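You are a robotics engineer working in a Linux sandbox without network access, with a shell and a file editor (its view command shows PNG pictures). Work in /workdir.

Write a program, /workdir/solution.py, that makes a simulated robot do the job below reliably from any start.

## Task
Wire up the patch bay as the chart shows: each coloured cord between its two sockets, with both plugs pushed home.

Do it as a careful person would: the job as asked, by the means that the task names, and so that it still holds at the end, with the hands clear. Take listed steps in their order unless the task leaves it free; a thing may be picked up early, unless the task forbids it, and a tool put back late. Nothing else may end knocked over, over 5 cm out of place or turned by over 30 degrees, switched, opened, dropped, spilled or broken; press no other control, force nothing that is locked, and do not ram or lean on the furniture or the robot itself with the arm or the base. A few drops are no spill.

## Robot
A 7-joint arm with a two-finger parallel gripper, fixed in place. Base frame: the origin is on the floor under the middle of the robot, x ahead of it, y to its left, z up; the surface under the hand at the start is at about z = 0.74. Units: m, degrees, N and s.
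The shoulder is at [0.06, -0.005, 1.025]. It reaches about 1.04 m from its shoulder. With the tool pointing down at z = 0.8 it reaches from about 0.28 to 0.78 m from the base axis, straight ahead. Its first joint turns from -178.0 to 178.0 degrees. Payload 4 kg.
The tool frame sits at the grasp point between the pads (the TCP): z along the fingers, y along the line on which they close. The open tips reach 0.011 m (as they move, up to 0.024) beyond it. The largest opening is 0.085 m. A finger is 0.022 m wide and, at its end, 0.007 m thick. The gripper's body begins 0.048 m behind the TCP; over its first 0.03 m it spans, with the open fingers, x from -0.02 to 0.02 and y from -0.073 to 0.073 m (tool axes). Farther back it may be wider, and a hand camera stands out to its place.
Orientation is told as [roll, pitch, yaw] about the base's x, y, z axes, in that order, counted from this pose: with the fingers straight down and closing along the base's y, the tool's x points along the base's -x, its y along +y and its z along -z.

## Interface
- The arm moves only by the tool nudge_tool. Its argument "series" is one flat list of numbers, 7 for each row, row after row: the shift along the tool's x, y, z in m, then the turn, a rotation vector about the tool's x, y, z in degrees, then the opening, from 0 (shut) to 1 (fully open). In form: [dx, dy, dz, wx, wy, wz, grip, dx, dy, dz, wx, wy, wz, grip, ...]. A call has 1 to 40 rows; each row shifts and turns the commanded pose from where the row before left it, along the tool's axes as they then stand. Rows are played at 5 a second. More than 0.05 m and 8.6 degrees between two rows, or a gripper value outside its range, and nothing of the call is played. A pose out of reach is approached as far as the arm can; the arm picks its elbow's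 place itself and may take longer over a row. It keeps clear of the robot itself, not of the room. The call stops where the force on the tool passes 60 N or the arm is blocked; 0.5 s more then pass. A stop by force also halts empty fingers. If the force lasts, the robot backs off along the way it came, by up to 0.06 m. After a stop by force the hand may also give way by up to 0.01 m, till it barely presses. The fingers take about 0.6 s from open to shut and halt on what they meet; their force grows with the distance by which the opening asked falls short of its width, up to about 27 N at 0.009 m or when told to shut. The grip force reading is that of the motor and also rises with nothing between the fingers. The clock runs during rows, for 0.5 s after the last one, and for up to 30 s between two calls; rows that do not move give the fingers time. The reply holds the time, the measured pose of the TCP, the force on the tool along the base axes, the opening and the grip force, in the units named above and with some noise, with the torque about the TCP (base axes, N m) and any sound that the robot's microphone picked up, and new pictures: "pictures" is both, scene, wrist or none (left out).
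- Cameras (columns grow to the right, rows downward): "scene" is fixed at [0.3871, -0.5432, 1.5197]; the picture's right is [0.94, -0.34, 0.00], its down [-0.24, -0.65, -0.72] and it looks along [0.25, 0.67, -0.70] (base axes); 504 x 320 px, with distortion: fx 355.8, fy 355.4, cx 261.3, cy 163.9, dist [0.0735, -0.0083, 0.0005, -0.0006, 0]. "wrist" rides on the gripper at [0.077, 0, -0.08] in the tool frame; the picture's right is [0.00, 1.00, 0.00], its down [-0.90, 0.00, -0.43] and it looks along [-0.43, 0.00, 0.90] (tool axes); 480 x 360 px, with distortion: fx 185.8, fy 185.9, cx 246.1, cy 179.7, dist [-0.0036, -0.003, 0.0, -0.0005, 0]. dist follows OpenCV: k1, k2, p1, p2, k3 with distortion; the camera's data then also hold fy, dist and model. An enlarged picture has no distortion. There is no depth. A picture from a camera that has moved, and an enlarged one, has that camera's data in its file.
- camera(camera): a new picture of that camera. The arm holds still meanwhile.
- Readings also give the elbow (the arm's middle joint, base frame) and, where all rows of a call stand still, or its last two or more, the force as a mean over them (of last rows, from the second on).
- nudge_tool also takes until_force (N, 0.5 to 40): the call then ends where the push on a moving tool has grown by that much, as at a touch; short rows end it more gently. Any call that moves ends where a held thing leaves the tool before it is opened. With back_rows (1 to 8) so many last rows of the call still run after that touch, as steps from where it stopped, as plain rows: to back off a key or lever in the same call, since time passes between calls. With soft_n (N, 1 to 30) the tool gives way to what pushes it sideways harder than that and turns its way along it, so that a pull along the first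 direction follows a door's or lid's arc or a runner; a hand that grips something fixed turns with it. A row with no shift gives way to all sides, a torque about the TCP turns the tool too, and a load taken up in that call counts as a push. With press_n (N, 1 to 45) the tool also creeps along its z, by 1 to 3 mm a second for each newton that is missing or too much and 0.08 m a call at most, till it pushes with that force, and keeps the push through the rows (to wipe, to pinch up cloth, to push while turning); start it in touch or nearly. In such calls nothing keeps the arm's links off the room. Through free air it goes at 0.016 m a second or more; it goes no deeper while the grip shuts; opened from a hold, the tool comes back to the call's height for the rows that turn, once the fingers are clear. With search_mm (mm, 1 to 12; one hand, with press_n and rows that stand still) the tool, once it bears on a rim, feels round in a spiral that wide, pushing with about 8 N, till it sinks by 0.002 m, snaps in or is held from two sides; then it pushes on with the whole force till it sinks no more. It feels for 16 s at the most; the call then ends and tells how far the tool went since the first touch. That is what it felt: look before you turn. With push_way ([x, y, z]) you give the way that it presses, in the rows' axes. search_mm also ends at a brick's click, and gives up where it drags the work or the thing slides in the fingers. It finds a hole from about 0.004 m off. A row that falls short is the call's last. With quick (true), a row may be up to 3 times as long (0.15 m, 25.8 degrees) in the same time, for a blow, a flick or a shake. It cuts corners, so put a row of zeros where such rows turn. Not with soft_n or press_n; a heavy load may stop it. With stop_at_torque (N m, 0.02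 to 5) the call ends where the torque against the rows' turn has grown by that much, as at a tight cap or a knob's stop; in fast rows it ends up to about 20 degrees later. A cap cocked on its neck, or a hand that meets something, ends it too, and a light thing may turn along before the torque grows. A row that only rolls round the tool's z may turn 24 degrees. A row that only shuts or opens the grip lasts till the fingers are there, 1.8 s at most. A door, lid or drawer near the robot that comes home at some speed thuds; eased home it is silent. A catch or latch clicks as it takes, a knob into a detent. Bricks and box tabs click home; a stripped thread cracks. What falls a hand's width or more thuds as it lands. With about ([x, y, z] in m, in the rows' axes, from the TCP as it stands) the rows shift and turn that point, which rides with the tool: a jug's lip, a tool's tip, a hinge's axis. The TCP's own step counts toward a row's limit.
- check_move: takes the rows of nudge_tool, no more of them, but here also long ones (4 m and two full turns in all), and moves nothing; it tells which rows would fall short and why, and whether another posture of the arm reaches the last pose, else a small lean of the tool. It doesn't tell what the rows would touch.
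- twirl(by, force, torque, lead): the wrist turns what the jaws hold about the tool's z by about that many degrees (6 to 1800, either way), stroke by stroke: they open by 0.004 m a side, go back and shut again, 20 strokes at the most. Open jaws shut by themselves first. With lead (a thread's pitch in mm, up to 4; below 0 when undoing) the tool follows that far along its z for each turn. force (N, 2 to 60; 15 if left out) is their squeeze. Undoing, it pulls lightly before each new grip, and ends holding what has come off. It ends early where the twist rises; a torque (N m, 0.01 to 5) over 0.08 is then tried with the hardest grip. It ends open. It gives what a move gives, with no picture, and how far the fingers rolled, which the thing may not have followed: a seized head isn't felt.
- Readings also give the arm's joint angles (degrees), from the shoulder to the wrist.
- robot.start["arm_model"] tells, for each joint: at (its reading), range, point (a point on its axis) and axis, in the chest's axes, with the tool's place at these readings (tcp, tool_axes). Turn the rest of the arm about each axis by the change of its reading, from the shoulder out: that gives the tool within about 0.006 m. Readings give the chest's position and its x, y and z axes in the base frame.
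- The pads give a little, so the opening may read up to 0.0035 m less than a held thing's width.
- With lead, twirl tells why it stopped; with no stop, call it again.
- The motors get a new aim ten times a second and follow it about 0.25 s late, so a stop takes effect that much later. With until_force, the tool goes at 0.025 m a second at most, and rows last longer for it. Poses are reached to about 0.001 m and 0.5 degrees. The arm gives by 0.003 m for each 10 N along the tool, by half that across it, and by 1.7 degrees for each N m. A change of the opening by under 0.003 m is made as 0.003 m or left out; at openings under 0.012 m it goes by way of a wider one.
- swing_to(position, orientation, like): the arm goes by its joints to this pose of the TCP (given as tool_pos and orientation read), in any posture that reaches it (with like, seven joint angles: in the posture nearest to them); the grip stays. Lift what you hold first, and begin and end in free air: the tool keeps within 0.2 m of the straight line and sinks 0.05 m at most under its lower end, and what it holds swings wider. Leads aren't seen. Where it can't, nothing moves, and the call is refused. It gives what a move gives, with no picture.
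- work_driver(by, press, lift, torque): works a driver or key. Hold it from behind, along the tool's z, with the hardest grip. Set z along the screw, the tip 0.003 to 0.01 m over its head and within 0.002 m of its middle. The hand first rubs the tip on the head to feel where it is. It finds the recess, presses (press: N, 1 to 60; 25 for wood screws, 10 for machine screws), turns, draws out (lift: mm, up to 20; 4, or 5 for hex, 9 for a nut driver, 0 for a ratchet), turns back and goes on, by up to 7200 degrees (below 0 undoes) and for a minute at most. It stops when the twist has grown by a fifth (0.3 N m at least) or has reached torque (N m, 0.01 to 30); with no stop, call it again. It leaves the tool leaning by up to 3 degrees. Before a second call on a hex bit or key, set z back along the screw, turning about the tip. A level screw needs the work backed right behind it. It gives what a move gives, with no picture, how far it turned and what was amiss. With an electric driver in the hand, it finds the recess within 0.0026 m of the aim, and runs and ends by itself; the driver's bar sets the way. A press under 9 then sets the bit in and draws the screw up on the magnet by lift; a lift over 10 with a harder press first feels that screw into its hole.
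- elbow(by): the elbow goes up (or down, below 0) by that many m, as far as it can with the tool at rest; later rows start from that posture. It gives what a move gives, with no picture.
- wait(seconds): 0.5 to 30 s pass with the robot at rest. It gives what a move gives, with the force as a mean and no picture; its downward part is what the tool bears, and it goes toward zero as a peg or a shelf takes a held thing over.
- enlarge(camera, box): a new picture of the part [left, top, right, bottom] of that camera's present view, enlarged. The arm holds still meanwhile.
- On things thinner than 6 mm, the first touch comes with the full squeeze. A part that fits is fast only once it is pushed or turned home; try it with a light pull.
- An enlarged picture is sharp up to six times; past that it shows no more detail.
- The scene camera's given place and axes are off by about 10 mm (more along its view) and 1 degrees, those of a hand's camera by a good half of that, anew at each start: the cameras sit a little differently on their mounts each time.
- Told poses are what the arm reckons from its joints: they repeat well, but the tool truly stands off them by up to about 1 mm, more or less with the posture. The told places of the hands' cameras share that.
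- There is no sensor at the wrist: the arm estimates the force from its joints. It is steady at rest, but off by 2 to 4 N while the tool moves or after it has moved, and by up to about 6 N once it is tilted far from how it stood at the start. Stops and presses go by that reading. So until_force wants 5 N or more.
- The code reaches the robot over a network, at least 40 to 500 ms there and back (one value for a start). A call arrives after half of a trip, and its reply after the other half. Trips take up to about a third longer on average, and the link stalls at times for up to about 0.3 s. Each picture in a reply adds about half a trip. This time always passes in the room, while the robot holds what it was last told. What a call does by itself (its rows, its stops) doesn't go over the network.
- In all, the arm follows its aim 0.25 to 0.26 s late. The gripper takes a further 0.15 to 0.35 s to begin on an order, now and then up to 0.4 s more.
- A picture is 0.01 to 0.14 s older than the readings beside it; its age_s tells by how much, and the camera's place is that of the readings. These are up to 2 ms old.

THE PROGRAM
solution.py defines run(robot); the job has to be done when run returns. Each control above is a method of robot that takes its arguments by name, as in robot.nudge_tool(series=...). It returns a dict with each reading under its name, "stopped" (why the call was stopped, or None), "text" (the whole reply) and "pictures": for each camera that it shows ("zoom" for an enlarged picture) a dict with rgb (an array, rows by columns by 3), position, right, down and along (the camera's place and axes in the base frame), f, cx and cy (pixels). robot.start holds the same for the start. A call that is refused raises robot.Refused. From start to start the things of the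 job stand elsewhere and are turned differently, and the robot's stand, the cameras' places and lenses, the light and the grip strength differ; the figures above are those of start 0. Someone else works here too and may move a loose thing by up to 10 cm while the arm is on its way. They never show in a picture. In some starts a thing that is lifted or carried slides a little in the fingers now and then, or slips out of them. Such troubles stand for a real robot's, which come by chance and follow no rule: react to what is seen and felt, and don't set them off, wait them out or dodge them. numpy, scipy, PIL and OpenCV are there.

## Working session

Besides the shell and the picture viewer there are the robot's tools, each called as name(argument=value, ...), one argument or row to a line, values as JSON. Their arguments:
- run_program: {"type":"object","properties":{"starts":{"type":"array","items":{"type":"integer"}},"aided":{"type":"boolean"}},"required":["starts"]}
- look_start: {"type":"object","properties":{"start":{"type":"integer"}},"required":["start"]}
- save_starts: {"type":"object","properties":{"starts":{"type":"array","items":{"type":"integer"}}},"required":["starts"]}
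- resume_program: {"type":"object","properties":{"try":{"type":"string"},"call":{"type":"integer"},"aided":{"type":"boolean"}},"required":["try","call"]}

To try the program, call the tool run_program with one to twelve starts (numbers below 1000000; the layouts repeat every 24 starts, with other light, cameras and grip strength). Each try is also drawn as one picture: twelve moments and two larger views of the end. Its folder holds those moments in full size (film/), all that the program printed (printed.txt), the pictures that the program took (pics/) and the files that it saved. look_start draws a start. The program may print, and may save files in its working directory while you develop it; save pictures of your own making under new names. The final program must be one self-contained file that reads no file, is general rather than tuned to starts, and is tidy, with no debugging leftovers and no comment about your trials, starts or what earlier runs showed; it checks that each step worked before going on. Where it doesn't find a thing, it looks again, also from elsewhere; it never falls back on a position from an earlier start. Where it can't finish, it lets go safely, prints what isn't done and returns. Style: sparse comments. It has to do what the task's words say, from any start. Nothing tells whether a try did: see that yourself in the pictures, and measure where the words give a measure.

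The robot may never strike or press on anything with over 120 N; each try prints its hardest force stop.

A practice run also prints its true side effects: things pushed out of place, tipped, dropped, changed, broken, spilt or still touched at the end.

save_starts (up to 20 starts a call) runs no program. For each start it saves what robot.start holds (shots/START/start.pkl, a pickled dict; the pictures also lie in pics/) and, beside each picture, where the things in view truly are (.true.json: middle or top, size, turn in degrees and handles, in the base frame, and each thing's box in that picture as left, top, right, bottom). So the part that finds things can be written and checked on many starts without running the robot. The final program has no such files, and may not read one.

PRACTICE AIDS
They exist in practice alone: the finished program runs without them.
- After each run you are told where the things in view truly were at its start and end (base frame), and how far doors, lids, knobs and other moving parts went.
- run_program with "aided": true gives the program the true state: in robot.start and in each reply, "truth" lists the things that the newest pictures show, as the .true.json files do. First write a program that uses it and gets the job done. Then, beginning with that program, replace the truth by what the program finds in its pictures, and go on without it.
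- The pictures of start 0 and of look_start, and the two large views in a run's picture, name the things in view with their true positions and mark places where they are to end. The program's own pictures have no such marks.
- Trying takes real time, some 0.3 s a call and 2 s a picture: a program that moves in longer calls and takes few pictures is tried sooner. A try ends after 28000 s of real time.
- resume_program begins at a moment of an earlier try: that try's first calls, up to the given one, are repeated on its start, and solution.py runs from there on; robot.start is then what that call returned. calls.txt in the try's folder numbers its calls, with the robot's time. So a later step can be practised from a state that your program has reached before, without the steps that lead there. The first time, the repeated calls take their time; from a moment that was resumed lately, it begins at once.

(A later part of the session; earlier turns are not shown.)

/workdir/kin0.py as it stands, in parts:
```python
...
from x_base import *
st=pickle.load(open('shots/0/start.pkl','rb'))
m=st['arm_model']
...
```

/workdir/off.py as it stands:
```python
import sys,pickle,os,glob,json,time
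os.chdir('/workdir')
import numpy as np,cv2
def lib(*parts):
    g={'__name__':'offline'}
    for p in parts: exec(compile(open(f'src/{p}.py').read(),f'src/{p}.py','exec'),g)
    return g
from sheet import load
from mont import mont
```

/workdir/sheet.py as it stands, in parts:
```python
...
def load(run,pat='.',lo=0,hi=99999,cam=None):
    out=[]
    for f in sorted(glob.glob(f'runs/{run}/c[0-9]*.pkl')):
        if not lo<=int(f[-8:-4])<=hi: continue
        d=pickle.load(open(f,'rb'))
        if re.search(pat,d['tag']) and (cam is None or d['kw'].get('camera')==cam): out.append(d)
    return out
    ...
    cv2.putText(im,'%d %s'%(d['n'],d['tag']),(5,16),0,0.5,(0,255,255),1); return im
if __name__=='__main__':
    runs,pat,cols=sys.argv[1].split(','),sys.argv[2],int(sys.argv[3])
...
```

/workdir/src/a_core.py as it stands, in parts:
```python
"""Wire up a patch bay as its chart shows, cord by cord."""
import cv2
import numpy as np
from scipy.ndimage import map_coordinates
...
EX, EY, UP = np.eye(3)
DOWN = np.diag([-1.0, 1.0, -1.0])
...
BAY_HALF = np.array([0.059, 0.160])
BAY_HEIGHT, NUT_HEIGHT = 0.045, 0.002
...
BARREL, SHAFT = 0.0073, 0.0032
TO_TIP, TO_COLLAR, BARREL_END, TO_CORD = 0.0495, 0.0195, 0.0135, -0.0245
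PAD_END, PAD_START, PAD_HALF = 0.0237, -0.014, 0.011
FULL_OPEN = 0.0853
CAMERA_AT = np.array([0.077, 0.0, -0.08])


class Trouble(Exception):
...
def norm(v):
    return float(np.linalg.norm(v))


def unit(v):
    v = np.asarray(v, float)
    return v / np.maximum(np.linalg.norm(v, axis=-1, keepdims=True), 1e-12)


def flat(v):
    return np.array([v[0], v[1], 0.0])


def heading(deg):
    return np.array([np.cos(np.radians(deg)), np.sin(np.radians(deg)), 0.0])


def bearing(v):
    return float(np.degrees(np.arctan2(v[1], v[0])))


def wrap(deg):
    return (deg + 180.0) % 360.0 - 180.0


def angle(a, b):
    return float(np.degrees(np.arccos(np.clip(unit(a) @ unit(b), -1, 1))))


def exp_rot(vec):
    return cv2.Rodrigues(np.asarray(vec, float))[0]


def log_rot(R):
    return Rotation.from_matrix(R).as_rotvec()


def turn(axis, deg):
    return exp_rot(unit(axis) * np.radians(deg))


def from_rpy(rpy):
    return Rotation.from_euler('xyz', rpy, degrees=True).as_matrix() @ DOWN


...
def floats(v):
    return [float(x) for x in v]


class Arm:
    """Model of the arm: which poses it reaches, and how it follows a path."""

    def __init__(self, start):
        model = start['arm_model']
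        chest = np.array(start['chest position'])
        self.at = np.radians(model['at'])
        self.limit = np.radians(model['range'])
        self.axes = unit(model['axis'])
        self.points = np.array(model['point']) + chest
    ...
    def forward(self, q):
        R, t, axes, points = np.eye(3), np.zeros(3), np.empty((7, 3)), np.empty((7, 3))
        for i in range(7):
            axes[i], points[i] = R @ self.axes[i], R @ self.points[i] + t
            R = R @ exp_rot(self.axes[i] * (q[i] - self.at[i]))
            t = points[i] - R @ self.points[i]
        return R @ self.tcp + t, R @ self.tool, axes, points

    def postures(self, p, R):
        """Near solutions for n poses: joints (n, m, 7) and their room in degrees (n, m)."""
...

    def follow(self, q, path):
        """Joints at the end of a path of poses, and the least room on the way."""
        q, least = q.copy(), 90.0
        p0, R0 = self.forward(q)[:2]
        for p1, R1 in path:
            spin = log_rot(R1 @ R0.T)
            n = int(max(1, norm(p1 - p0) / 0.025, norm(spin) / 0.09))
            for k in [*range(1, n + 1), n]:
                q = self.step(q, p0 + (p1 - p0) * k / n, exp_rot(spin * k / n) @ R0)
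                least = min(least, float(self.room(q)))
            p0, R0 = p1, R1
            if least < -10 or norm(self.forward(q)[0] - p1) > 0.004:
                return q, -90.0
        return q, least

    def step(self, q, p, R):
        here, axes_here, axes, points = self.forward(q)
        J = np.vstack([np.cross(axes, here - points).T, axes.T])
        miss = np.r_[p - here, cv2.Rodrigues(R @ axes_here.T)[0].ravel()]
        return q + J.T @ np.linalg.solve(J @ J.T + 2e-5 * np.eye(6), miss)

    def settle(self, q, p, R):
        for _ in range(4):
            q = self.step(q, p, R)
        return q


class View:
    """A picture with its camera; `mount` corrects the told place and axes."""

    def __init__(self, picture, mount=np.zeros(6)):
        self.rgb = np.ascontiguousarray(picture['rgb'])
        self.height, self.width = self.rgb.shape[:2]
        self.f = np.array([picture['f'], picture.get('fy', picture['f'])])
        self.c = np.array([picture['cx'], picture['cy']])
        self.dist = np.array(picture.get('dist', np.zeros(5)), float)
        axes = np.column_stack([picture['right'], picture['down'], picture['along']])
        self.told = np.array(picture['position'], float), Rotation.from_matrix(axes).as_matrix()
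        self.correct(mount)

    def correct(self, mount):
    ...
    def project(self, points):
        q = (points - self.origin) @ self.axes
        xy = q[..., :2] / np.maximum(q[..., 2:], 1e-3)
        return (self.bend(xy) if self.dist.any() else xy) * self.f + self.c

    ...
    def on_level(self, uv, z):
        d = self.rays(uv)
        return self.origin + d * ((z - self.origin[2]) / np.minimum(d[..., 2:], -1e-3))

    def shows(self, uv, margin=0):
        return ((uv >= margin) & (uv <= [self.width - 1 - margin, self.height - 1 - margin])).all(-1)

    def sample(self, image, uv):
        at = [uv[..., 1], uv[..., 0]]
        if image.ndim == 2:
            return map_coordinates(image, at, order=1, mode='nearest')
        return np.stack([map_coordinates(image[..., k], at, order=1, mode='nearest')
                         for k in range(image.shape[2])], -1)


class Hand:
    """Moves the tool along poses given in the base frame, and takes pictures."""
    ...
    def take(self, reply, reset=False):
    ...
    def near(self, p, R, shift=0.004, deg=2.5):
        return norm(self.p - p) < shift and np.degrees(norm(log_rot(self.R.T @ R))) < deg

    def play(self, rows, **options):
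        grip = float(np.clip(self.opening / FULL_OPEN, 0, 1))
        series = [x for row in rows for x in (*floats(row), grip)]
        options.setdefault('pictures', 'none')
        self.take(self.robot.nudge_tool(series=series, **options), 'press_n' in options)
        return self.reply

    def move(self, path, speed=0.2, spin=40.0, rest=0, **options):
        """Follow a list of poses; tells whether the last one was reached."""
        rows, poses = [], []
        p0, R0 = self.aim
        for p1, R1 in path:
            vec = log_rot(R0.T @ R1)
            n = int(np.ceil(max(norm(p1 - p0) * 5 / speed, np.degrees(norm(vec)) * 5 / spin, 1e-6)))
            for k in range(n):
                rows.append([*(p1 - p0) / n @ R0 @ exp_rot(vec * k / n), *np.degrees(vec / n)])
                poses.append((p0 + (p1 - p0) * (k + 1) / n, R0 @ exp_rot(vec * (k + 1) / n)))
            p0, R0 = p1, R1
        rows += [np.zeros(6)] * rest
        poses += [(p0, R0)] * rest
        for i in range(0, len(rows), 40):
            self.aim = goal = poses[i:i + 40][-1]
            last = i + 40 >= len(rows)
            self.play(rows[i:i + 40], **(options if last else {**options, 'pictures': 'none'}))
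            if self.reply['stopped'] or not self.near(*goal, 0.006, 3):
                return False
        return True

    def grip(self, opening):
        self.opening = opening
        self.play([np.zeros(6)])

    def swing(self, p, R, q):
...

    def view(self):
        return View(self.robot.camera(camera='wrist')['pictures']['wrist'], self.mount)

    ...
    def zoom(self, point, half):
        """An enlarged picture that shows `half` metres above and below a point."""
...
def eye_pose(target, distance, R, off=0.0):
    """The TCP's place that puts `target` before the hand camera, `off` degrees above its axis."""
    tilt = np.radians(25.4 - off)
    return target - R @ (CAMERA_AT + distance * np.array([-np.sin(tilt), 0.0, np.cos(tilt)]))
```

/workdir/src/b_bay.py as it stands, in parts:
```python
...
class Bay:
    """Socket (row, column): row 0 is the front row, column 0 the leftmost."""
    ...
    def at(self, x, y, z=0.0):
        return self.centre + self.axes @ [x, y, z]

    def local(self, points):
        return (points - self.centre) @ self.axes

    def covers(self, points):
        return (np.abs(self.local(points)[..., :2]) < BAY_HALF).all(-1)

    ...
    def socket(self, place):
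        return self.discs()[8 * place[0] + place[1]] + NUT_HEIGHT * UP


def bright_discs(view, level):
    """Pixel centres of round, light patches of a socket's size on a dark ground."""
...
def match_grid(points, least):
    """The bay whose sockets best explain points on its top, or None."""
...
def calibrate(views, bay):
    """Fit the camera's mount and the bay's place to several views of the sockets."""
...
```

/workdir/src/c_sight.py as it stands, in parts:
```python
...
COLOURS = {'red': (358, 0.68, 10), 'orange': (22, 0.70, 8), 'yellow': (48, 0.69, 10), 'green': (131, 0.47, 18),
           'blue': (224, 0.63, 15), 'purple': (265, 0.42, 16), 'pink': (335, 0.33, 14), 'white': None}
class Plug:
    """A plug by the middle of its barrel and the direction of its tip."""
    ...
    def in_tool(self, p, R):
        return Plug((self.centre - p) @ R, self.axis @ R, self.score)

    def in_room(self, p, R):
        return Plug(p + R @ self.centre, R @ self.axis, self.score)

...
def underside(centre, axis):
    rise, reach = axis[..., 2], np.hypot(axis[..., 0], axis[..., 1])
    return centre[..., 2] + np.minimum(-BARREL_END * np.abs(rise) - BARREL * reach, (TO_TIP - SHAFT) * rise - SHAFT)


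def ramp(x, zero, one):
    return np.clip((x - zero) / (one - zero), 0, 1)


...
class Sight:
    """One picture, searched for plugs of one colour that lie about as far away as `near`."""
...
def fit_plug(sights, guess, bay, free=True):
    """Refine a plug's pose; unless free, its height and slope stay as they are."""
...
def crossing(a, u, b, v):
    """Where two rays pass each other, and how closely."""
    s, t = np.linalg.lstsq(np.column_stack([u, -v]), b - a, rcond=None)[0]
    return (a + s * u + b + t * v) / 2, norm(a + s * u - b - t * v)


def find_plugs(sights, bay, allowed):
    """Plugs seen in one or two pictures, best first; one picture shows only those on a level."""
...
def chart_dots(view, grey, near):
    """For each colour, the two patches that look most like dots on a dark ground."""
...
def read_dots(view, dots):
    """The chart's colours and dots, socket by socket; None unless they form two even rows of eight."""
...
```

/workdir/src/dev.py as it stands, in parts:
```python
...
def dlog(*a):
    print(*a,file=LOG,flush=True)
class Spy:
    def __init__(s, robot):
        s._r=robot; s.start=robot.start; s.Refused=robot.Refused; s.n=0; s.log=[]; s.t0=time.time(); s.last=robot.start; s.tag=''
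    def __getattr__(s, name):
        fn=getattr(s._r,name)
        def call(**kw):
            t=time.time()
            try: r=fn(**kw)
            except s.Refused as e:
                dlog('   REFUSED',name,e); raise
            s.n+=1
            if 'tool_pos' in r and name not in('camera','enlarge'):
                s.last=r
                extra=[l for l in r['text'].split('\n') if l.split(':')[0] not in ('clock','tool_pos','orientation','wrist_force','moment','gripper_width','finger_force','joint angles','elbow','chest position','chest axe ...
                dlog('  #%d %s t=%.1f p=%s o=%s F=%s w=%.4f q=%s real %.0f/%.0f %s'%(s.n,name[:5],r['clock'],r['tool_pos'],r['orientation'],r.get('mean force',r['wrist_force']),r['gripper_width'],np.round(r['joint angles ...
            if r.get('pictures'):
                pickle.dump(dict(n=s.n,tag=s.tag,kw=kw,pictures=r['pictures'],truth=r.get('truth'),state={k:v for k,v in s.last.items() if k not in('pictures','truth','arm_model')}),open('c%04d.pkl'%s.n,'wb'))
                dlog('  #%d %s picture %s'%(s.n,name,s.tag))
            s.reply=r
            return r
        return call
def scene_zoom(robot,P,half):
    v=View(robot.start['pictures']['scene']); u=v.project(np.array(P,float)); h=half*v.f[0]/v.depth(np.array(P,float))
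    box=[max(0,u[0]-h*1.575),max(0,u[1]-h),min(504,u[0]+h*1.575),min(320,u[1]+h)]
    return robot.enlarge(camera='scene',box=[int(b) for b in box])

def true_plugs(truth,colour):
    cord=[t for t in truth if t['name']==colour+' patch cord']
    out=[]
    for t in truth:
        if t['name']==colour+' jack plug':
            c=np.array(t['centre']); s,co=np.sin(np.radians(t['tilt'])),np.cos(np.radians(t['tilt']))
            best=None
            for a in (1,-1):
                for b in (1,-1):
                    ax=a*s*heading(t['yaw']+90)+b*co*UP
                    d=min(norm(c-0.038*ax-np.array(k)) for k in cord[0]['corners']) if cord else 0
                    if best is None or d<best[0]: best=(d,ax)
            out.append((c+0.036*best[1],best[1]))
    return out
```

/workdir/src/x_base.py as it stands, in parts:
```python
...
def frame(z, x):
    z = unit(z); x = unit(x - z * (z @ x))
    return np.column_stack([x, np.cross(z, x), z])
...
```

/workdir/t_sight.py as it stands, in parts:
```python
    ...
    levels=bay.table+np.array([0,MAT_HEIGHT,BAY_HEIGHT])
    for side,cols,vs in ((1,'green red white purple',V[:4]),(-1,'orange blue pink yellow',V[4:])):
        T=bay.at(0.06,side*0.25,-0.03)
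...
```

```bash
cd /workdir && python3 - <<'E'
s=open('src/a_core.py').read()
old=s[s.index("    def follow(self, q, path):"):s.index("class View:")]
new='''    def follow(self, q, path):
        """Joints at the end of a path of poses, and the least room on the way."""
        least = 90.0
        p0, R0 = self.forward(q)[:2]
        for p1, R1 in path:
            spin = log_rot(R1 @ R0.T)
            n = int(max(1, norm(p1 - p0) / 0.03, norm(spin) / 0.1))
            for k in [*range(1, n + 1), n]:
                q, agility = self.step(q, p0 + (p1 - p0) * k / n, exp_rot(spin * k / n) @ R0)
                least = min(least, float(self.room(q)), 100 * agility - 7)
                if least < -3:
                    return q, -90.0
            p0, R0 = p1, R1
        return q, least if norm(self.forward(q)[0] - p0) < 0.004 else -90.0

    def step(self, q, p, R):
        """The least joint motion towards a pose, and how far the posture is from a singular one."""
        here, tool, axes, points = self.forward(q)
        miss = np.r_[3 * (p - here - self.last * (R[:, 2] - tool[:, 2])), cv2.Rodrigues(R @ tool.T)[0].ravel()]
        J = np.vstack([3 * np.cross(axes, here - self.last * tool[:, 2] - points).T, axes.T])
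        gains, modes = np.linalg.eigh(J @ J.T)
        return q + J.T @ (modes @ (miss @ modes / (gains + 1e-4))), np.sqrt(max(gains[0], 0))

    def settle(self, q, p, R):
        for _ in range(4):
            q = self.step(q, p, R)[0]
        return q

    def comfortable(self, p, R):
        """The pose, shifted level until the wrist is neither too far from the shoulder nor too near."""
        span = p - self.last * R[:, 2] - self.shoulder
        out = norm(span[:2])
        least, most = np.sqrt(np.maximum(np.array([0.33, 0.69]) ** 2 - span[2] ** 2, 0))
        return p + flat(span) / out * (np.clip(out, max(least, 0.22), most) - out), R

    def ways_from(self, q, path):
        """Ways along a path whose first pose is high up, without leaving the present posture."""
        p0, R0 = self.forward(q)[:2]
        p1, R1 = path[0]
        lead = [self.comfortable(np.array([*p0[:2], HIGH]), R0)] if p0[2] < HIGH - 0.02 else []
        p0 = lead[-1][0] if lead else p0
        x, y, z, w = Rotation.from_matrix(R1 @ R0.T).as_quat()
        short = wrap(2 * np.degrees(np.arctan2(z, w)))
        for yaw in (short, short - np.copysign(360, short)):
            n = int(abs(yaw) / 40) + 2
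            poses = lead + [self.comfortable(p0 + (p1 - p0) * k / n, blend(R0, R1, yaw, k / n)) for k in range(1, n)]
            end, room = self.follow(q, poses + path) if abs(yaw) < 290 else (q, -90)
            if room > 3:
                yield Way(abs(yaw) / 300 + strain(room), None, poses + path, end)

    def fresh_ways(self, path, free_air):
        """Ways along a path that begin with a swing in free air, in postures that suit its end."""
        poses = [self.comfortable(free_air, path[0][1])] + path
        qs, rooms = self.postures(*path[-1])
        merit = np.minimum(rooms[0], 25) - 5 * np.abs(qs[0, :, 2])
        for k in np.argsort(-merit)[:5]:
            if rooms[0, k] > 3:
                end = self.settle(qs[0, k], *path[-1])
                first, room = self.follow(end, poses[::-1])
                if room > 3:
                    yield Way(1.2 + strain(room) + 0.2 * abs(end[2]), first, poses, end)


'''
s=s.replace(old,new)
s=s.replace('''class Arm:
''','''def blend(R0, R1, yaw, share):
    """Part of the way from one orientation to another, turning by `yaw` about the vertical."""
    return turn(UP, yaw * share) @ exp_rot(share * log_rot(turn(UP, -yaw) @ R1 @ R0.T)) @ R0


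def strain(room):
    return 0.1 * max(0.0, 14 - room)


# ---------------------------------------------------------------- arm, camera and hand

Way = namedtuple('Way', 'cost swing poses end')


class Arm:
''')
s=s.replace("import cv2\n","from collections import namedtuple\n\nimport cv2\n",1)
s=s.replace("CAMERA_AT = np.array([0.077, 0.0, -0.08])\n","CAMERA_AT = np.array([0.077, 0.0, -0.08])\nHIGH = 1.01\n")
s=s.replace("def move(self, path, speed=0.2, spin=40.0, rest=0, **options):","def move(self, path, speed=0.24, spin=42.0, rest=0, **options):")
s=s.replace('''    def view(self):
''','''    def go(self, way, **options):
        if way.swing is not None:
            if self.p[2] < HIGH - 0.02:
                self.move([self.arm.comfortable(np.array([*self.p[:2], HIGH]), self.R)])
            self.move([self.arm.comfortable(way.poses[0][0], self.aim[1])])
            if not self.swing(*way.poses[0], way.swing):
                return False
        return self.move(way.poses, **options)

    def view(self):
''')
s=s.replace("""        for i in range(0, len(rows), 40):
""","""        if not rest and len(rows) == len(path) and not np.any(np.abs(rows) > 1e-4):
            return True
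        for i in range(0, len(rows), 40):
""")
open('src/a_core.py','w').write(s)
E
cat > src/d_plan.py <<'E'

# ---------------------------------------------------------------- grasps and paths

RELEASE = 0.021
Grasp = namedtuple('Grasp', 'cost p R opening held')
Plan = namedtuple('Plan', 'cost grasp way path')


def hand_boxes(opening):
    """The hand's half at positive y, as boxes (low corner, high corner) in the tool frame."""
    g = opening / 2
    return np.array([[(-PAD_HALF, g, PAD_START), (PAD_HALF, g + 0.007, PAD_END)],
                     [(-PAD_HALF, g, PAD_START), (PAD_HALF, g + 0.014, 0.010)],
                     [(-0.0135, g, -0.024), (0.0135, g + 0.024, -0.011)],
                     [(-0.0195, g - 0.002, -0.048), (0.0195, g + 0.033, -0.022)],
                     [(-0.0195, -0.066, -0.078), (0.0195, 0.066, -0.046)],
                     [(-0.037, -0.038, -0.15), (0.037, 0.038, -0.068)],
                     [(-0.058, -0.015, -0.12), (-0.037, 0.015, -0.08)],
                     [(0.04, -0.017, -0.112), (0.1, 0.017, -0.072)],
                     [(0.0, -0.048, -0.17), (0.075, 0.048, -0.138)],
                     [(-0.045, -0.045, -0.36), (0.045, 0.045, -0.15)]])


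def box_distance(points, low, high):
    out = np.maximum(low - points, points - high)
    return np.linalg.norm(np.maximum(out, 0), axis=-1) + np.minimum(out.max(-1), 0)


def box_corners(boxes):
    picks = np.array(list(np.ndindex(2, 2, 2)))
    corners = boxes[:, picks, [0, 1, 2]].reshape(-1, 3)
    return np.concatenate([corners, corners * [1, -1, 1]])


def ball_gaps(p, R, opening, balls):
    boxes = hand_boxes(opening)
    points = (balls[:, :3] - p) @ R
    points[:, 1] = np.abs(points[:, 1])
    return box_distance(points[:, None], boxes[:, 0], boxes[:, 1]).min(1) - balls[:, 3]


def upright(held, closing):
    """The tool's axes that point a held plug straight down, the fingers closing along a bearing."""
    t, y = unit(held.axis * [1, 0, 1]), heading(closing)
    return np.column_stack([-UP, y, np.cross(-UP, y)]) @ np.array([t, EY, np.cross(t, EY)])


def holding(held, centre, R):
    return centre - R @ held.centre, R


def pad_offset(tilt, depth):
    """Where the TCP stands, along and above a plug's axis, for pads that reach `depth` past it."""
    s, c = np.sin(np.radians(tilt)), np.cos(np.radians(tilt))
    above = PAD_END * c + PAD_HALF * abs(s) - depth
    along = np.linspace(-0.05, 0.05, 201)
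    x, z = along * c - above * s, along * s + above * c
    covered = along[(np.abs(x) <= PAD_HALF) & (z >= PAD_START) & (z <= PAD_END)]
    return -covered.mean() - 0.0015, above


class Planner:
    """Knows what stands around the bay, and finds grasps and paths that keep clear of it."""

    def __init__(self, hand, bay):
        self.hand, self.arm, self.bay = hand, hand.arm, bay
        self.seated = {}
        self.chart = None

    def lane(self, y, z):
        """A point in front of the bay; z is measured from the table."""
        return self.bay.at(-0.165, y, z - BAY_HEIGHT)

    def plug_in(self, place):
        return Plug(self.bay.socket(place) + TO_COLLAR * UP, -UP)

    def obstacles(self, others=(), without=None):
        x, y = BAY_HALF
        rim = [(side * x, v) for side in (1, -1) for v in np.linspace(-y, y, 33)]
        rim += [(u, side * y) for side in (1, -1) for u in np.linspace(-x, x, 13)]
        plugs = [self.plug_in(place) for place in self.seated if place != without] + list(others)
        return np.concatenate([[[*self.bay.at(u, v), 0.0] for u, v in rim]] + [plug.balls() for plug in plugs])

    def arches(self):
        """Rough places of the cords that rise from seated plugs."""
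        tops = [(colour, self.bay.socket(place)) for place, colour in self.seated.items()]
        balls = [[*(top + 0.08 * UP), 0.025] for _, top in tops]
        balls += [[*((a + b) / 2 + 0.11 * UP), 0.05] for k, (one, a) in enumerate(tops) for other, b in tops[:k]
                  if one == other]
        return np.array(balls).reshape(-1, 4)

    def clearance(self, p, R, opening, balls, floor):
        corners = p + box_corners(hand_boxes(opening)) @ R.T
        gaps = [corners[:, 2].min() - floor + 0.003, ball_gaps(p, R, opening, balls).min(),
                box_distance(self.bay.local(corners), np.r_[-BAY_HALF, -0.1], np.r_[BAY_HALF, 0.0]).min()]
        if self.chart:
            middle, axes = self.chart
            gaps.append(box_distance((corners - middle) @ axes, [-0.2, -0.22, -0.1], [0.2, 0.12, 0.003]).min())
        return min(gaps)

    def free_air(self, p):
        return self.lane(np.clip(self.bay.local(p)[1], -0.2, 0.1), 0.33)

    def ways(self, path, enough=1.2):
        found = list(self.arm.ways_from(self.hand.q, path))
        if not any(way.cost < enough for way in found):
            found += self.arm.fresh_ways(path, self.free_air(path[0][0]))
        return sorted(found, key=lambda way: way.cost)

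    def reachable(self, path):
        return self.arm.postures([p for p, _ in path], [R for _, R in path])[1].max(1).min() > 3

    def floor_under(self, plug):
        floors = self.bay.floors(plug.centre)
        return floors[1] if underside(plug.centre, plug.axis) > floors[1] - 0.0045 else floors[0]

    def grasps(self, plug, others, tilts):
        """Clear grasps of a loose plug; a tilt leans the hand back over the plug's cord."""
        floor, balls = self.floor_under(plug), self.obstacles(others)
        gap = 0.0006 if floor == self.bay.table else 0.0013
        slope = abs(plug.axis[2])
        rolls = (0, 12, -12) if slope < 0.25 else (0, 20, -20, 40, -40) if slope < 0.75 else range(-150, 181, 30)
        for skew, roll, (tilt, price) in product((0, 10, -10, 20, -20, 30, -30), rolls, tilts.items()):
            axis = turn(UP, skew) @ plug.axis
            above = np.cross(turn(axis, roll) @ unit(np.cross(axis, UP) + 1e-6 * EX), axis)
            s, c = np.sin(np.radians(tilt)), np.cos(np.radians(tilt))
            x, z = axis * c + above * s, axis * s - above * c
            opening = 0.027 + 0.0002 * abs(skew)
            R = np.column_stack([x, np.cross(z, x), z])
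            pads = box_corners(hand_boxes(opening)[:1]) @ R[2]
            for depth in np.arange(0.011, 0.004, -0.0005):
                p = plug.centre + np.array(pad_offset(tilt, depth)) @ [axis, above]
                if p[2] + pads.min() >= floor + gap:
                    break
            else:
                continue
            cost = price + 0.025 * abs(skew) + 0.025 * abs(roll) * (1 - slope) + 300 * max(0, 0.0065 - depth)
            for flip in (R, R * [-1, -1, 1]):
                room = min(self.clearance(p + rise * UP, flip, opening, balls, floor) for rise in (0, 0.02, 0.04))
                if room > 0.001 and self.reachable([(p, flip)]):
                    yield Grasp(cost + 0.6 * ramp(room, 0.003, 0.001), p, flip, opening,
                                Plug(plug.centre, axis).in_tool(p, flip))

    def approach(self, grasp):
        p, R = grasp.p, grasp.R
        return [self.arm.comfortable(np.array([*p[:2], HIGH]), R), (p + 0.07 * UP, R), (p + 0.035 * UP, R)]

    def choose(self, grasps, sequels):
        """The cheapest grasp after which the arm can also follow one of its sequels."""
        best, tried = None, 0
        for grasp in sorted(grasps, key=lambda grasp: grasp.cost):
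            if tried > 40 or best and (grasp.cost > best.cost - 0.3 or tried > 10):
                break
            lifted = grasp.p + 0.04 * UP, grasp.R
            paths = sequels(grasp.held, *lifted)
            tried += bool(paths)
            for way in self.ways(self.approach(grasp), -1) if paths else []:
                q, room = self.arm.follow(way.end, [(grasp.p, grasp.R), lifted])
                spent = grasp.cost + way.cost + strain(room)
                cost, path = self.onward(q, paths, best.cost - spent if best else 20) if room > 3 else (0, None)
                if path:
                    best = Plan(spent + cost, grasp, way, path)
        return best

    def onward(self, q, paths, limit=20):
        best = None
        for cost, path in paths:
            if cost >= limit:
                break
            room = self.arm.follow(q, path)[1]
            if room > 2 and cost + strain(room) < limit:
                limit, best = cost + strain(room), path
        return limit, best

    def shortlist(self, paths):
        return list(islice((item for item in sorted(paths, key=lambda item: item[0]) if self.reachable(item[1])), 10))

    def to_socket(self, place, twin, held, p, R):
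        """Paths that turn a held plug upright and end with it home in a socket."""
        home, now = self.plug_in(place).centre, held.in_room(p, R)
        balls, arches = self.obstacles(without=place), self.arches()
        pitched = turn(np.cross(now.axis, -UP), angle(now.axis, -UP)) @ R
        over = home + (0.17 if place[0] and len(self.seated) > 1 else 0.08) * UP
        start = self.bay.local(now.centre)
        gate = self.bay.at(min(start[0], -0.1), (start[1] + 2 * self.bay.local(home)[1]) / 3, over[2] - self.bay.centre[2])
        if start[0] > -0.07:
            gate = np.array([*now.centre[:2], over[2]])
        points = [now.centre + (gate - now.centre) * [share, share, np.sqrt(share)] for share in np.arange(1, 7) / 6]
        points = [self.tethered(point, twin) for point in points + [over]]
        paths = []
        for closing in range(0, 360, 15):
            end = upright(held, closing + self.bay.yaw)
            room = min(self.clearance(*holding(held, home + rise * UP, end), RELEASE, balls, self.bay.table)
                       for rise in (0, 0.015, 0.03))
            if room < 0.001:
                continue
            pressed = np.maximum(-ball_gaps(*holding(held, home, end), RELEASE, arches), 0).sum()
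            short = wrap(bearing(end[:, 1]) - bearing(pitched[:, 1]))
            for yaw in (short, short - np.copysign(360, short)):
                if abs(yaw) < 230:
                    path = [holding(held, point, blend(R, end, yaw, min(1, (k + 1) / 6))) for k, point in enumerate(points)]
                    path += [holding(held, home + 0.042 * UP, end), holding(held, home, end)]
                    paths.append((abs(yaw) / 200 + 6 * pressed + ramp(room, 0.005, 0.001), path))
        return self.shortlist(paths)

    def tethered(self, point, twin):
        """The point, lowered as far as a cord from a seated twin asks for."""
        if twin is None:
            return point
        top = self.plug_in(twin).centre
        return np.array([*point[:2], min(point[2], top[2] + np.sqrt(max(0.245 ** 2 - norm(flat(point - top)) ** 2, 0.06 ** 2)))])

    def laid(self, held, p, R, way):
        """The tool's axes that lay a held plug level along a bearing, the two ways round, and its height."""
        t, y = held.in_room(p, R).axis, R[:, 1]
        side = unit(flat(y))
        level = np.cross(side, UP) * np.sign(np.cross(side, UP) @ t)
        t_held = unit(held.axis * [1, 0, 1])
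        flat_R = np.column_stack([level, side, np.cross(level, side)]) @ np.array([t_held, EY, np.cross(t_held, EY)])
        short = wrap(way - bearing(level))
        lowest = (box_corners(hand_boxes(2 * BARREL)) - held.centre) @ flat_R[2]
        return turn(UP, short) @ flat_R, (short, short - np.copysign(360, short)), max(BARREL, -lowest.min()) + 0.002

    def to_lane(self, place, held, p, R):
        """Paths that lift a whole cord and lay it out straight in front of a socket."""
        y, now = self.bay.local(self.bay.socket(place))[1], held.in_room(p, R)
        end, yaws, height = self.laid(held, p, R, 90 + self.bay.yaw)
        start = self.bay.local(now.centre)
        edge = self.bay.at(min(start[0], -0.15), start[1], 0.29)
        top = self.lane(y - 0.2, 0.42)
        paths = []
        for yaw in yaws:
            path = [holding(held, now.centre + 0.05 * UP, R), holding(held, now.centre + 0.17 * UP + 0.2 * flat(edge - now.centre), R)]
            path += [holding(held, edge + (top - edge) * k / 5, blend(R, end, yaw, k / 5)) for k in range(6)]
            path = path[:1] + [self.arm.comfortable(*pose) for pose in path[1:]]
            path += [holding(held, self.lane(y + along, z), end) for along, z in
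                     ((-0.14, 0.35), (-0.03, 0.25), (0.06, 0.13), (0.11, 0.05), (0.13, height + 0.01), (0.13, height))]
            paths.append((abs(yaw) / 250, path))
        return self.shortlist(item for item in paths if item[0] < 1.1)

    def beside(self, twin, held, p, R):
        """Paths that lay the free plug of a half-wired cord where it is easy to take."""
        y, now = self.bay.local(self.bay.socket(twin))[1], held.in_room(p, R)
        start = self.bay.local(now.centre)
        balls, paths = self.obstacles(), []
        for side, way in ((-1, -90), (-1, -75), (1, 90), (1, 75)):
            end, yaws, height = self.laid(held, p, R, way + self.bay.yaw)
            goal = self.lane(y + side * (0.18 - 0.06 * twin[0]), height)
            rise = 0.05 if start[0] < -0.09 else 0.17
            first = self.tethered(np.array([*now.centre[:2], max(now.centre[2], self.bay.table + rise)]), twin)
            last = goal - 0.02 * heading(way) + 0.04 * UP
            for yaw in yaws:
                path = [holding(held, first + (last - first) * [k / 5, k / 5, (k / 5) ** 3], blend(R, end, yaw, k / 5))
                        for k in range(6)] + [holding(held, goal + 0.01 * UP, end), holding(held, goal, end)]
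                if abs(yaw) < 230 and all(self.clearance(*pose, 0.015, balls, self.bay.table) > 0 for pose in path[1:]):
                    paths.append((abs(yaw) / 200 + 2 * norm(goal - first) + (90 - abs(way)) / 40, path))
        return self.shortlist(paths)

    def stations(self, target, facing):
        """Pairs of poses from which the hand camera sees a target, the plainest first."""
        outward = unit(flat(target - self.arm.shoulder))
        options = []
        for lean, swerve, back in product((0, 18, 34), range(-135, 181, 45), (0.03, 0.09)):
            R = turn(np.cross(outward, UP), lean) @ turn(UP, facing + swerve - 180) @ DOWN
            p = eye_pose(target, 0.36, R, 16)
            p = p + R[:, 2] * min(0, (HIGH - p[2]) / R[2, 2])
            base = unit(flat(R[:, 1]))
            p = p - back * base * (base @ outward)
            poses = sorted([(p + side * 0.1 * base, R) for side in (1, -1)], key=lambda pose: norm(pose[0] - self.hand.p))
            options.append((lean / 25 + abs(swerve) / 150 + 4 * back, poses))
        return self.shortlist(options)
E
sed -i 's/^from collections import namedtuple$/from collections import namedtuple\nfrom itertools import islice, product/' src/a_core.py
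cat > src/e_job.py <<'E'

# ---------------------------------------------------------------- the job

STEEP = {70: 0.3, 60: 0.0, 53: 0.4, 46: 0.9}
ANY_TILT = {0: 0.0, 20: 0.2, -20: 0.2, 40: 0.4, -40: 0.4, 55: 0.6, -55: 0.6}
SURE = 0.55


class Job:
    def __init__(self, robot):
        self.hand = Hand(robot)
        self.arm = self.hand.arm
        self.hints = {}

    def place_hand(self, p, R):
        """Bring the empty hand to a pose high enough to be free."""
        free = np.array([0.42, np.clip(p[1], -0.1, 0.3), HIGH + 0.06])
        ways = list(self.arm.ways_from(self.hand.q, [(p, R)])) or list(self.arm.fresh_ways([(p, R)], free))
        return bool(ways) and self.hand.go(min(ways, key=lambda way: way.cost), rest=1)

    def find_bay(self):
        hand, level = self.hand, TABLE + BAY_HEIGHT
        hand.robot.tag = 'over'  #dev
        for x, y in ((0.52, 0.13), (0.5, -0.02), (0.48, 0.28), (0.42, 0.1), (0.5, -0.2)):
            pose = np.array([x, y, level + 0.295]), from_rpy([0, 0, -20])
            if abs(hand.q[2]) > 0.7 or self.arm.room(hand.q) < 15:
                hand.swing(*pose, np.radians([0, 26, -27, 70, 11, 87, 135]))
            self.place_hand(*pose)
            for view in (hand.view(), hand.zoom(np.array([x + 0.08, y, level]), 0.2)):
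                discs = bright_discs(view, level)
                bay = match_grid(view.on_level(discs, level), 11) if len(discs) else None
                if bay and self.measure_bay(bay):
                    return
        raise Trouble('the patch bay was not found')

    def measure_bay(self, bay):
        hand, views = self.hand, []
        hand.robot.tag = 'cal'  #dev
        for rpy, distance in (([0, 0, -15], 0.21), ([0, 5, -60], 0.23), ([-15, -8, -95], 0.24), ([18, -5, -50], 0.22),
                              ([-18, -10, -15], 0.2), ([0, -25, -20], 0.19)):
            R = from_rpy(rpy)
            hand.move([self.arm.comfortable(eye_pose(bay.centre, distance, R, 10), R)], rest=1)
            views.append(hand.view())
        mount, bay, good, miss = calibrate(views, bay)
        dlog('CAL', mount.round(4), bay.centre.round(4), round(bay.yaw, 2), good, round(miss, 2))
        if good < 4 or miss > 0.5:
            return False
        hand.mount, self.bay, self.planner = mount, bay, Planner(hand, bay)
        table = np.array([bay.at(x, y, -BAY_HEIGHT) for x in np.arange(-0.2, -0.09, 0.01) for y in np.arange(-0.15, 0.15, 0.01)])
        pixels = [view.sample(view.rgb.astype(float), uv[view.shows(uv)]) for view in views[:2] for uv in [view.project(table)]]
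        self.grey = np.median(np.concatenate(pixels), 0)
        return True

    def read_chart(self):
        """Read the chart until two pictures agree; they also tell where it stands."""
        hand, readings = self.hand, []
        hand.robot.tag = 'chart'  #dev
        target = self.bay.at(0.32, 0, 0.12)
        for y, pitch in ((0.05, -58), (-0.08, -58), (0.12, -64), (-0.02, -52), (-0.15, -62), (0.18, -56), (0.0, -66)):
            R = from_rpy([0, pitch, -12])
            self.place_hand(self.bay.at(-0.02, y, 0.25), R)
            view = hand.zoom(target, 0.22)
            dots = chart_dots(view, self.grey, target)
            reading = read_dots(view, dots)
            dlog('chart', reading and reading[0])
            if reading is None or len(set(reading[0][:8])) < 8:
                continue
            names, rays = reading
            for other, origin, other_rays in readings:
                if other == names:
                    points = np.array([crossing(view.origin, u, origin, v)[0] for u, v in zip(rays, other_rays)])
                    along, up = unit(points[0] + points[8] - points[7] - points[15]), points[8:].mean(0) - points[:8].mean(0)
                    normal = unit(np.cross(up, along))
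                    self.planner.chart = points.mean(0), np.column_stack([-along, np.cross(along, normal), normal])
                    dlog('chart at', self.bay.local(points.mean(0)).round(3), self.planner.chart[1].round(2).tolist())
                    return {name: ((0, names.index(name)), (1, column)) for column, name in enumerate(names[8:])}
            readings.append((names, view.origin, rays))
        raise Trouble('the chart could not be read')

    def stand_over(self, target, facing):
        """Go to the first of two places to look from; returns the second."""
        options = [(cost + way.cost, way) for cost, poses in self.planner.stations(target, facing)[:5]
                   for way in self.planner.ways(poses)[:1]]
        if not options:
            return None
        way = min(options, key=lambda option: option[0])[1]
        self.hand.go(way._replace(poses=way.poses[:-1]), rest=1)
        return way.poses[-1]

    def plugs_in(self, views, colour, near):
        seated = [self.planner.plug_in(place).centre for place, own in self.planner.seated.items() if own == colour]
        eye = views[0].origin

        def allowed(point):
            x, y, _ = self.bay.local(point)
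            return -0.36 < x < 0.33 and abs(y) < 0.6 and \
                all(norm(np.cross(other - eye, unit(point - eye))) > 0.016 for other in seated)

        return find_plugs([Sight(view, self.grey, colour, near) for view in views], self.bay, allowed)

    def survey(self):
        self.hand.robot.tag = 'survey'  #dev
        best = {}
        for side in (-1, 1):
            target = self.bay.at(0.06, side * 0.27, -0.03)
            self.stand_over(target, 225)
            view = self.hand.zoom(target, 0.17)
            for colour in COLOURS:
                found = [plug for plug in self.plugs_in([view], colour, target) if not self.bay.covers(plug.centre)]
                score = sum(plug.score for plug in found[:2])
                if score > best.get(colour, 0):
                    best[colour], self.hints[colour] = score, np.mean([plug.centre for plug in found[:2]], 0)
        dlog('hints', {c: (self.bay.local(h).round(3).tolist(), round(best[c], 2)) for c, h in self.hints.items()})

    def examine(self, colour, target, facing, wide):
        """Loose plugs of a colour near a target, from two pictures; a wide look first finds them."""
        hand = self.hand
        second = self.stand_over(target, facing)
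        if second is None:
            return []
        if wide:
            hand.robot.tag = 'wide ' + colour  #dev
            found = self.plugs_in([hand.view()], colour, target)
            dlog('wide', show(found[:3], self.bay))
            if not found or found[0].score < 0.35:
                return []
            if norm(flat(found[0].centre - target)) > 0.13:
                return self.examine(colour, found[0].centre, facing, False)
            target = found[0].centre
        hand.robot.tag = 'pair ' + colour  #dev
        first = hand.zoom(target, 0.085)
        hand.move([second], rest=1)
        found = self.plugs_in([first, hand.zoom(target, 0.085)], colour, target)
        dlog('pair', show(found[:3], self.bay), compare(found[:1], hand.robot, colour))
        return [plug for plug in found[:2] if plug.score > SURE]

    def locate(self, colour, facing, wide):
        spots = [self.bay.at(x, y, -0.035) for x, y in
                 ((-0.16, 0), (-0.16, -0.28), (-0.16, 0.28), (0.05, 0.28), (0.05, -0.28), (0, 0), (0.15, 0))]
        hint = self.hints.get(colour, spots[0])
        looks = [(hint, facing, wide), (hint, facing + 70, True)]
        looks += [(spot, facing, True) for spot in sorted(spots, key=lambda spot: norm(spot - hint))]
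        for target, way, wide in looks:
            found = self.examine(colour, target, way, wide)
            if found:
                self.hints[colour] = found[0].centre
                return found
        raise Trouble('no loose %s plug was found' % colour)

    def look_again(self, colour, plug):
        view = self.hand.zoom(plug.centre, 0.045)
        sight = Sight(view, self.grey, colour, plug.centre)
        return fit_plug([sight], plug, self.bay, False)

    def pick(self, colour, plan):
        """Take a plug and lift it a little; returns its pose in the tool frame."""
        hand, (_, p, R, opening, held) = self.hand, plan.grasp
        hand.opening = opening
        if not hand.go(plan.way, rest=1):
            raise Trouble('the way to the plug was blocked')
        plug = held.in_room(p, R)
        hand.robot.tag = 'above ' + colour  #dev
        seen = self.look_again(colour, plug)
        dlog('above', show([seen], self.bay), ((seen.centre - plug.centre) * 1000).round(1), compare([seen], hand.robot, colour))
        if seen.score < 0.4:
            raise Trouble('the plug has moved')
        p = p + seen.centre - plug.centre
        hand.move([(p + 0.022 * UP, R)])
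        hand.move([(p, R)], speed=0.025, until_force=8)
        if hand.p[2] - p[2] > 0.003:
            raise Trouble('the fingers met something beside the plug')
        hand.robot.tag = 'around ' + colour  #dev
        last = self.look_again(colour, seen)
        dlog('around', show([last], self.bay), ((last.centre - seen.centre) * 1000).round(1), compare([last], hand.robot, colour))
        hand.grip(0)
        if not 0.012 < hand.width < 0.0165:
            raise Trouble('the fingers closed to %.4f' % hand.width)
        held = Plug(seen.centre, plug.axis).in_tool(hand.p, hand.R)
        hand.move([(hand.aim[0] + 0.04 * UP, R)], speed=0.1)
        self.check_grip()
        held = Plug(held.centre * [1, 0, 1], held.axis * [1, 0, 1])
        hand.robot.tag = 'held ' + colour  #dev
        hand.zoom(held.in_room(hand.p, hand.R).at(0.014), 0.045)
        note(hand, held, colour)  #dev
        return held

    def check_grip(self):
        if self.hand.width < 0.011:
            raise Trouble('the plug slipped out of the fingers')

    def carry(self, colour, held, path, **options):
        done = self.hand.move(path, **options)
        self.hints[colour] = np.array([*held.in_room(self.hand.p, self.hand.R).centre[:2], self.bay.table + BARREL])
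        self.check_grip()
        if not done:
            raise Trouble('the way was blocked')

    def lay(self, colour, held, sequels):
        hand = self.hand
        path = self.planner.onward(hand.q, sequels(held, *hand.aim))[1]
        if path is None:
            raise Trouble('no way to lay the plug down')
        self.carry(colour, held, path[:-1], speed=0.18)
        hand.move(path[-1:], speed=0.025, until_force=7)
        hand.grip(0.03)
        self.rise()

    def rise(self):
        hand = self.hand
        p, R = hand.aim
        hand.move([(p + 0.06 * UP, R), self.arm.comfortable(np.array([*p[:2], max(HIGH, p[2] + 0.06)]), R)])

    def insert(self, colour, held, place, sequels):
        hand = self.hand
        path = self.planner.onward(hand.q, sequels(held, *hand.aim))[1]
        if path is None:
            raise Trouble('no way to the socket')
        self.carry(colour, held, path[:-1], speed=0.16, rest=1)
        home, R = path[-1]
        dlog('lean', round(bearing(-R[:, 2])))
        hand.robot.tag = 'hover ' + colour  #dev
        hand.zoom(held.in_room(hand.p, hand.R).at(0.02), 0.05)
        note(hand, held, colour)  #dev
        snap(hand, self.bay, 'scene hover')  #dev
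        hand.move([(home + 0.016 * UP, R)], speed=0.02, until_force=7)
        hand.play([np.zeros(6)] * 20, press_n=25, search_mm=5, push_way=floats(-R.T @ UP))
        dlog('pushed', ((hand.p - home) * 1000).round(1), 'snap' in hand.reply['text'])
        hand.robot.tag = 'pushed ' + colour  #dev
        hand.zoom(held.in_room(hand.p, hand.R).centre, 0.04)
        note(hand, held, colour)  #dev
        if hand.p[2] - home[2] > 0.015:
            raise Trouble('the plug did not enter its socket')
        hand.grip(RELEASE)
        self.planner.seated[place] = colour
        self.rise()

    def plan(self, plugs, tilts, sequels):
        grasps = [grasp for plug in plugs for grasp in self.planner.grasps(plug, [other for other in plugs if other is not plug], tilts)]
        plan = self.planner.choose(grasps, sequels)
        dlog('plan', len(grasps), plan and (round(plan.cost, 2), round(plan.grasp.cost, 2), plan.grasp.held.centre.round(4), plan.grasp.held.axis.round(2), plan.way.swing is not None))
        return plan

    def wire(self, colour, places):
        planner, laid = self.planner, False
        for _ in range(12):
            todo = [place for place in places if place not in planner.seated]
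            if not todo:
                return
            place = todo[0]
            twin = next((other for other in places if other in planner.seated), None)
            dlog('==', colour, place, 'twin', twin, 'laid', laid)
            try:
                plugs = self.locate(colour, 270 if twin else 90, bool(twin) and not laid)
                if twin or laid:
                    sequels = partial(planner.to_socket, place, twin)
                    plan = self.plan(plugs[:1], STEEP, sequels)
                    if plan and plan.cost < (20 if laid else 5):
                        laid = False
                        self.insert(colour, self.pick(colour, plan), place, sequels)
                        self.hints[colour] = planner.lane(self.bay.local(self.bay.socket(place))[1] - 0.17, BARREL)
                        snap(self.hand, self.bay, 'scene in')  #dev
                        continue
                laid = False
                sequels = partial(planner.beside, twin) if twin else partial(planner.to_lane, place)
                plan = self.plan(plugs[:1] if twin else plugs, ANY_TILT, sequels)
                if plan is None:
                    raise Trouble('no clear grasp')
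                self.lay(colour, self.pick(colour, plan), sequels)
                laid = True
                snap(self.hand, self.bay, 'scene laid')  #dev
            except Trouble as trouble:
                dlog('TROUBLE', trouble)
                print(colour, trouble)  #dev
                snap(self.hand, self.bay, 'scene trouble')  #dev
                self.hand.grip(0.03)
                self.rise()
                if _ > 5: return  #dev

    def run(self):
        self.find_bay()
        chart = self.read_chart()
        self.survey()
        for colour, places in list(chart.items())[:NCORDS]:
            self.wire(colour, places)


def run(robot):
    robot = Spy(robot)  #dev
    Job(robot).run()
E
python3 - <<'E'
s=open('/workdir/src/a_core.py').read()
s=s.replace("from itertools import","from functools import partial\nfrom itertools import")
s=s.replace("HIGH = 1.01\n","TABLE = 0.74\nHIGH = TABLE + 0.27\n")
open('/workdir/src/a_core.py','w').write(s)
s=open('/workdir/src/dev.py').read()
s=s[:s.index('def true_plugs')]
s+='''def true_plugs(truth,colour,like):
    out=[]
    for t in truth or []:
        if t['name']==colour+' jack plug':
            c=np.array(t['centre']); s,co=np.sin(np.radians(t['tilt'])),np.cos(np.radians(t['tilt']))
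            ax=max((a*s*heading(t['yaw']+90)+b*co*UP for a in (1,-1) for b in (1,-1)),key=lambda v:v@like.axis)
            out.append(Plug(c-0.0135*ax,ax))
    return min(out,key=lambda q:norm(q.centre-like.centre)) if out else None
def show(plugs,bay):
    return ' '.join('%.2f%s%d/%d'%(p.score,(bay.local(p.centre)*1000+[0,0,45]).round().astype(int).tolist(),bearing(p.axis),np.degrees(np.arcsin(p.axis[2]))) for p in plugs)
def compare(plugs,robot,colour):
    out=''
    for p in plugs:
        t=true_plugs(robot.reply.get('truth'),colour,p)
        if t: out+=' err %s %.0f (true slope %.0f)'%(((p.centre-t.centre)*1000).round(1).tolist(),angle(p.axis,t.axis),np.degrees(np.arcsin(t.axis[2])))
    return out
def note(hand,held,colour):
    robot=hand.robot; w=held.in_room(hand.p,hand.R); t=true_plugs(robot.reply.get('truth'),colour,w)
    f='c%04d.pkl'%robot.n; d=pickle.load(open(f,'rb')); d['held']=(held.centre,held.axis); pickle.dump(d,open(f,'wb'))
    if t:
        h=t.in_tool(hand.p,hand.R)
        dlog('  in hand: believed',(held.centre*1000).round(1),round(np.degrees(np.arctan2(held.axis[2],held.axis[0]))),'true',(h.centre*1000).round(1),round(np.degrees(np.arctan2(h.axis[2],h.axis[0]))),'tip err',((w.at(TO_TIP)-t.at(TO_TIP))*1000).round(1),'z',t.at(0.0135)[2].round(3))
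def snap(hand,bay,tag):
    hand.robot.tag=tag; scene_zoom(hand.robot,bay.at(-0.08,-0.04,0.03),0.2)
NCORDS=3
'''
s=s.replace("state={k:v","mount=getattr(getattr(s,'job',None),'ctx',lambda:None)(),state={k:v")
s=s.replace("    def __getattr__(s, name):\n","    def __getattr__(s, name):\n        if name in('job','reply'): raise AttributeError(name)\n")
s=s.replace("mount=getattr(getattr(s,'job',None),'ctx',lambda:None)(),","ctx=context(s),")
s=s.replace("class Spy:","""def context(s):
    j=s.__dict__.get('job')
    if j is not None and hasattr(j,'grey'): return dict(mount=j.hand.mount,bay=(j.bay.centre,j.bay.yaw),grey=j.grey,seated=dict(j.planner.seated),chart=j.planner.chart,hints=dict(j.hints))
class Spy:""")
s=s.replace("""'  #%d %s t=%.1f p=%s o=%s F=%s w=%.4f q=%s real %.0f/%.0f %s'%(s.n,name[:5],r['clock'],r['tool_pos'],r['orientation'],r.get('mean force',r['wrist_force']),""","""'  #%d %s t=%.0f p=%s o=%s F=%s w=%.4f q=%s real %.0f/%.0f %s'%(s.n,name[:2],r['clock'],np.round(np.array(r['tool_pos'])*1000).astype(int).tolist(),np.round(r['orientation']).astype(int).tolist(),np.round(r.get('mean force',r['wrist_force'])).astype(int).tolist(),""")
open('/workdir/src/dev.py','w').write(s)
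s=open('/workdir/src/e_job.py').read()
s=s.replace("        self.hints = {}\n","        self.hints = {}\n        robot.job = self  #dev\n")
open('/workdir/src/e_job.py','w').write(s)
E
cat > build.sh <<'E'
#!/bin/sh
cd /workdir && cat src/a_core.py src/b_bay.py src/c_sight.py src/d_plan.py src/dev.py src/e_job.py > solution.py && python3 -m py_compile solution.py && rm -rf __pycache__
E
chmod +x build.sh; ./build.sh
cat > t_plan.py <<'E'
from off import *
L=lib('a_core','b_bay','c_sight','d_plan','dev','e_job'); globals().update(L)
class R0: start=pickle.load(open('shots/0/start.pkl','rb'))
def desc(pl):
    if not pl: return None
    g=pl.grasp; return 'cost %.2f g %.2f tilt %d camdir %d zdir %s swing %s end lean %d'%(pl.cost,g.cost,np.degrees(np.arctan2(g.held.axis[2],abs(g.held.axis[0]))),bearing(g.R[:,0]),g.R[:,2].round(2),pl.way.swing is not None,bearing(-pl.path[-1][1][:,2]))
chart=dict(red=(2,0),blue=(0,1),green=(4,2),yellow=(5,3),white=(3,4),orange=(1,5),purple=(7,6),pink=(6,7))
if __name__=='__main__':
  for bx,by in ((0.578,0.236),(0.633,0.03),(0.633,0.2),(0.57,0.03)):
    h=Hand(R0); bay=Bay([bx,by,0.785],0); P=Planner(h,bay); print(bx,by)
    for c,(n,f) in chart.items():
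        left='green red white purple'.split(); right='orange blue pink yellow'.split()
        side=1 if c in left else -1; i=(left if side>0 else right).index(c)
        plugs=[Plug([bx-0.056+0.074*i+0.034*k,by+side*0.253,0.7563],[0,-side,0]) for k in (0,1)]
        def go(name,plugs,tilts,seq,facing):
            t0=time.time()
            st=P.stations(plugs[0].centre,facing)
            opts=[(cost+way.cost,way) for cost,poses in st[:5] for way in P.ways(poses)[:1]]
            if opts: w=min(opts,key=lambda o:o[0])[1]; h.q=w.end; h.p,h.R=w.poses[-1]
            t1=time.time()
            G=[g for p in plugs for g in P.grasps(p,[o for o in plugs if o is not p],tilts)]; t2=time.time()
            pl=P.choose(G,seq); print('  ',c,name,'look',len(st),opts and (round(min(o[0] for o in opts),1),w.swing is not None),len(G),desc(pl),'%.1f %.1f %.1f'%(t1-t0,t2-t1,time.time()-t2))
            if pl:
                e=pl.path[-1]; h.q=h.arm.follow(pl.way.end,[(pl.grasp.p,pl.grasp.R)]+pl.path+[h.arm.comfortable(np.array([*e[0][:2],HIGH]),e[1])])[0]; h.p,h.R=h.arm.forward(h.q)[:2]
        go('fetch',plugs,ANY_TILT,partial(P.to_lane,(0,n)),90)
        y=bay.local(bay.socket((0,n)))[1]
        go('A',[Plug(P.lane(y+0.13,BARREL),EY)],STEEP,partial(P.to_socket,(0,n),None),90); P.seated[(0,n)]=c
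        go('B',[Plug(P.lane(y-0.18,BARREL),-EY)],STEEP,partial(P.to_socket,(1,f),(0,n)),270); P.seated[(1,f)]=c
    if len(sys.argv)<2: break
E
python3 t_plan.py
```

```text
(no output)
```

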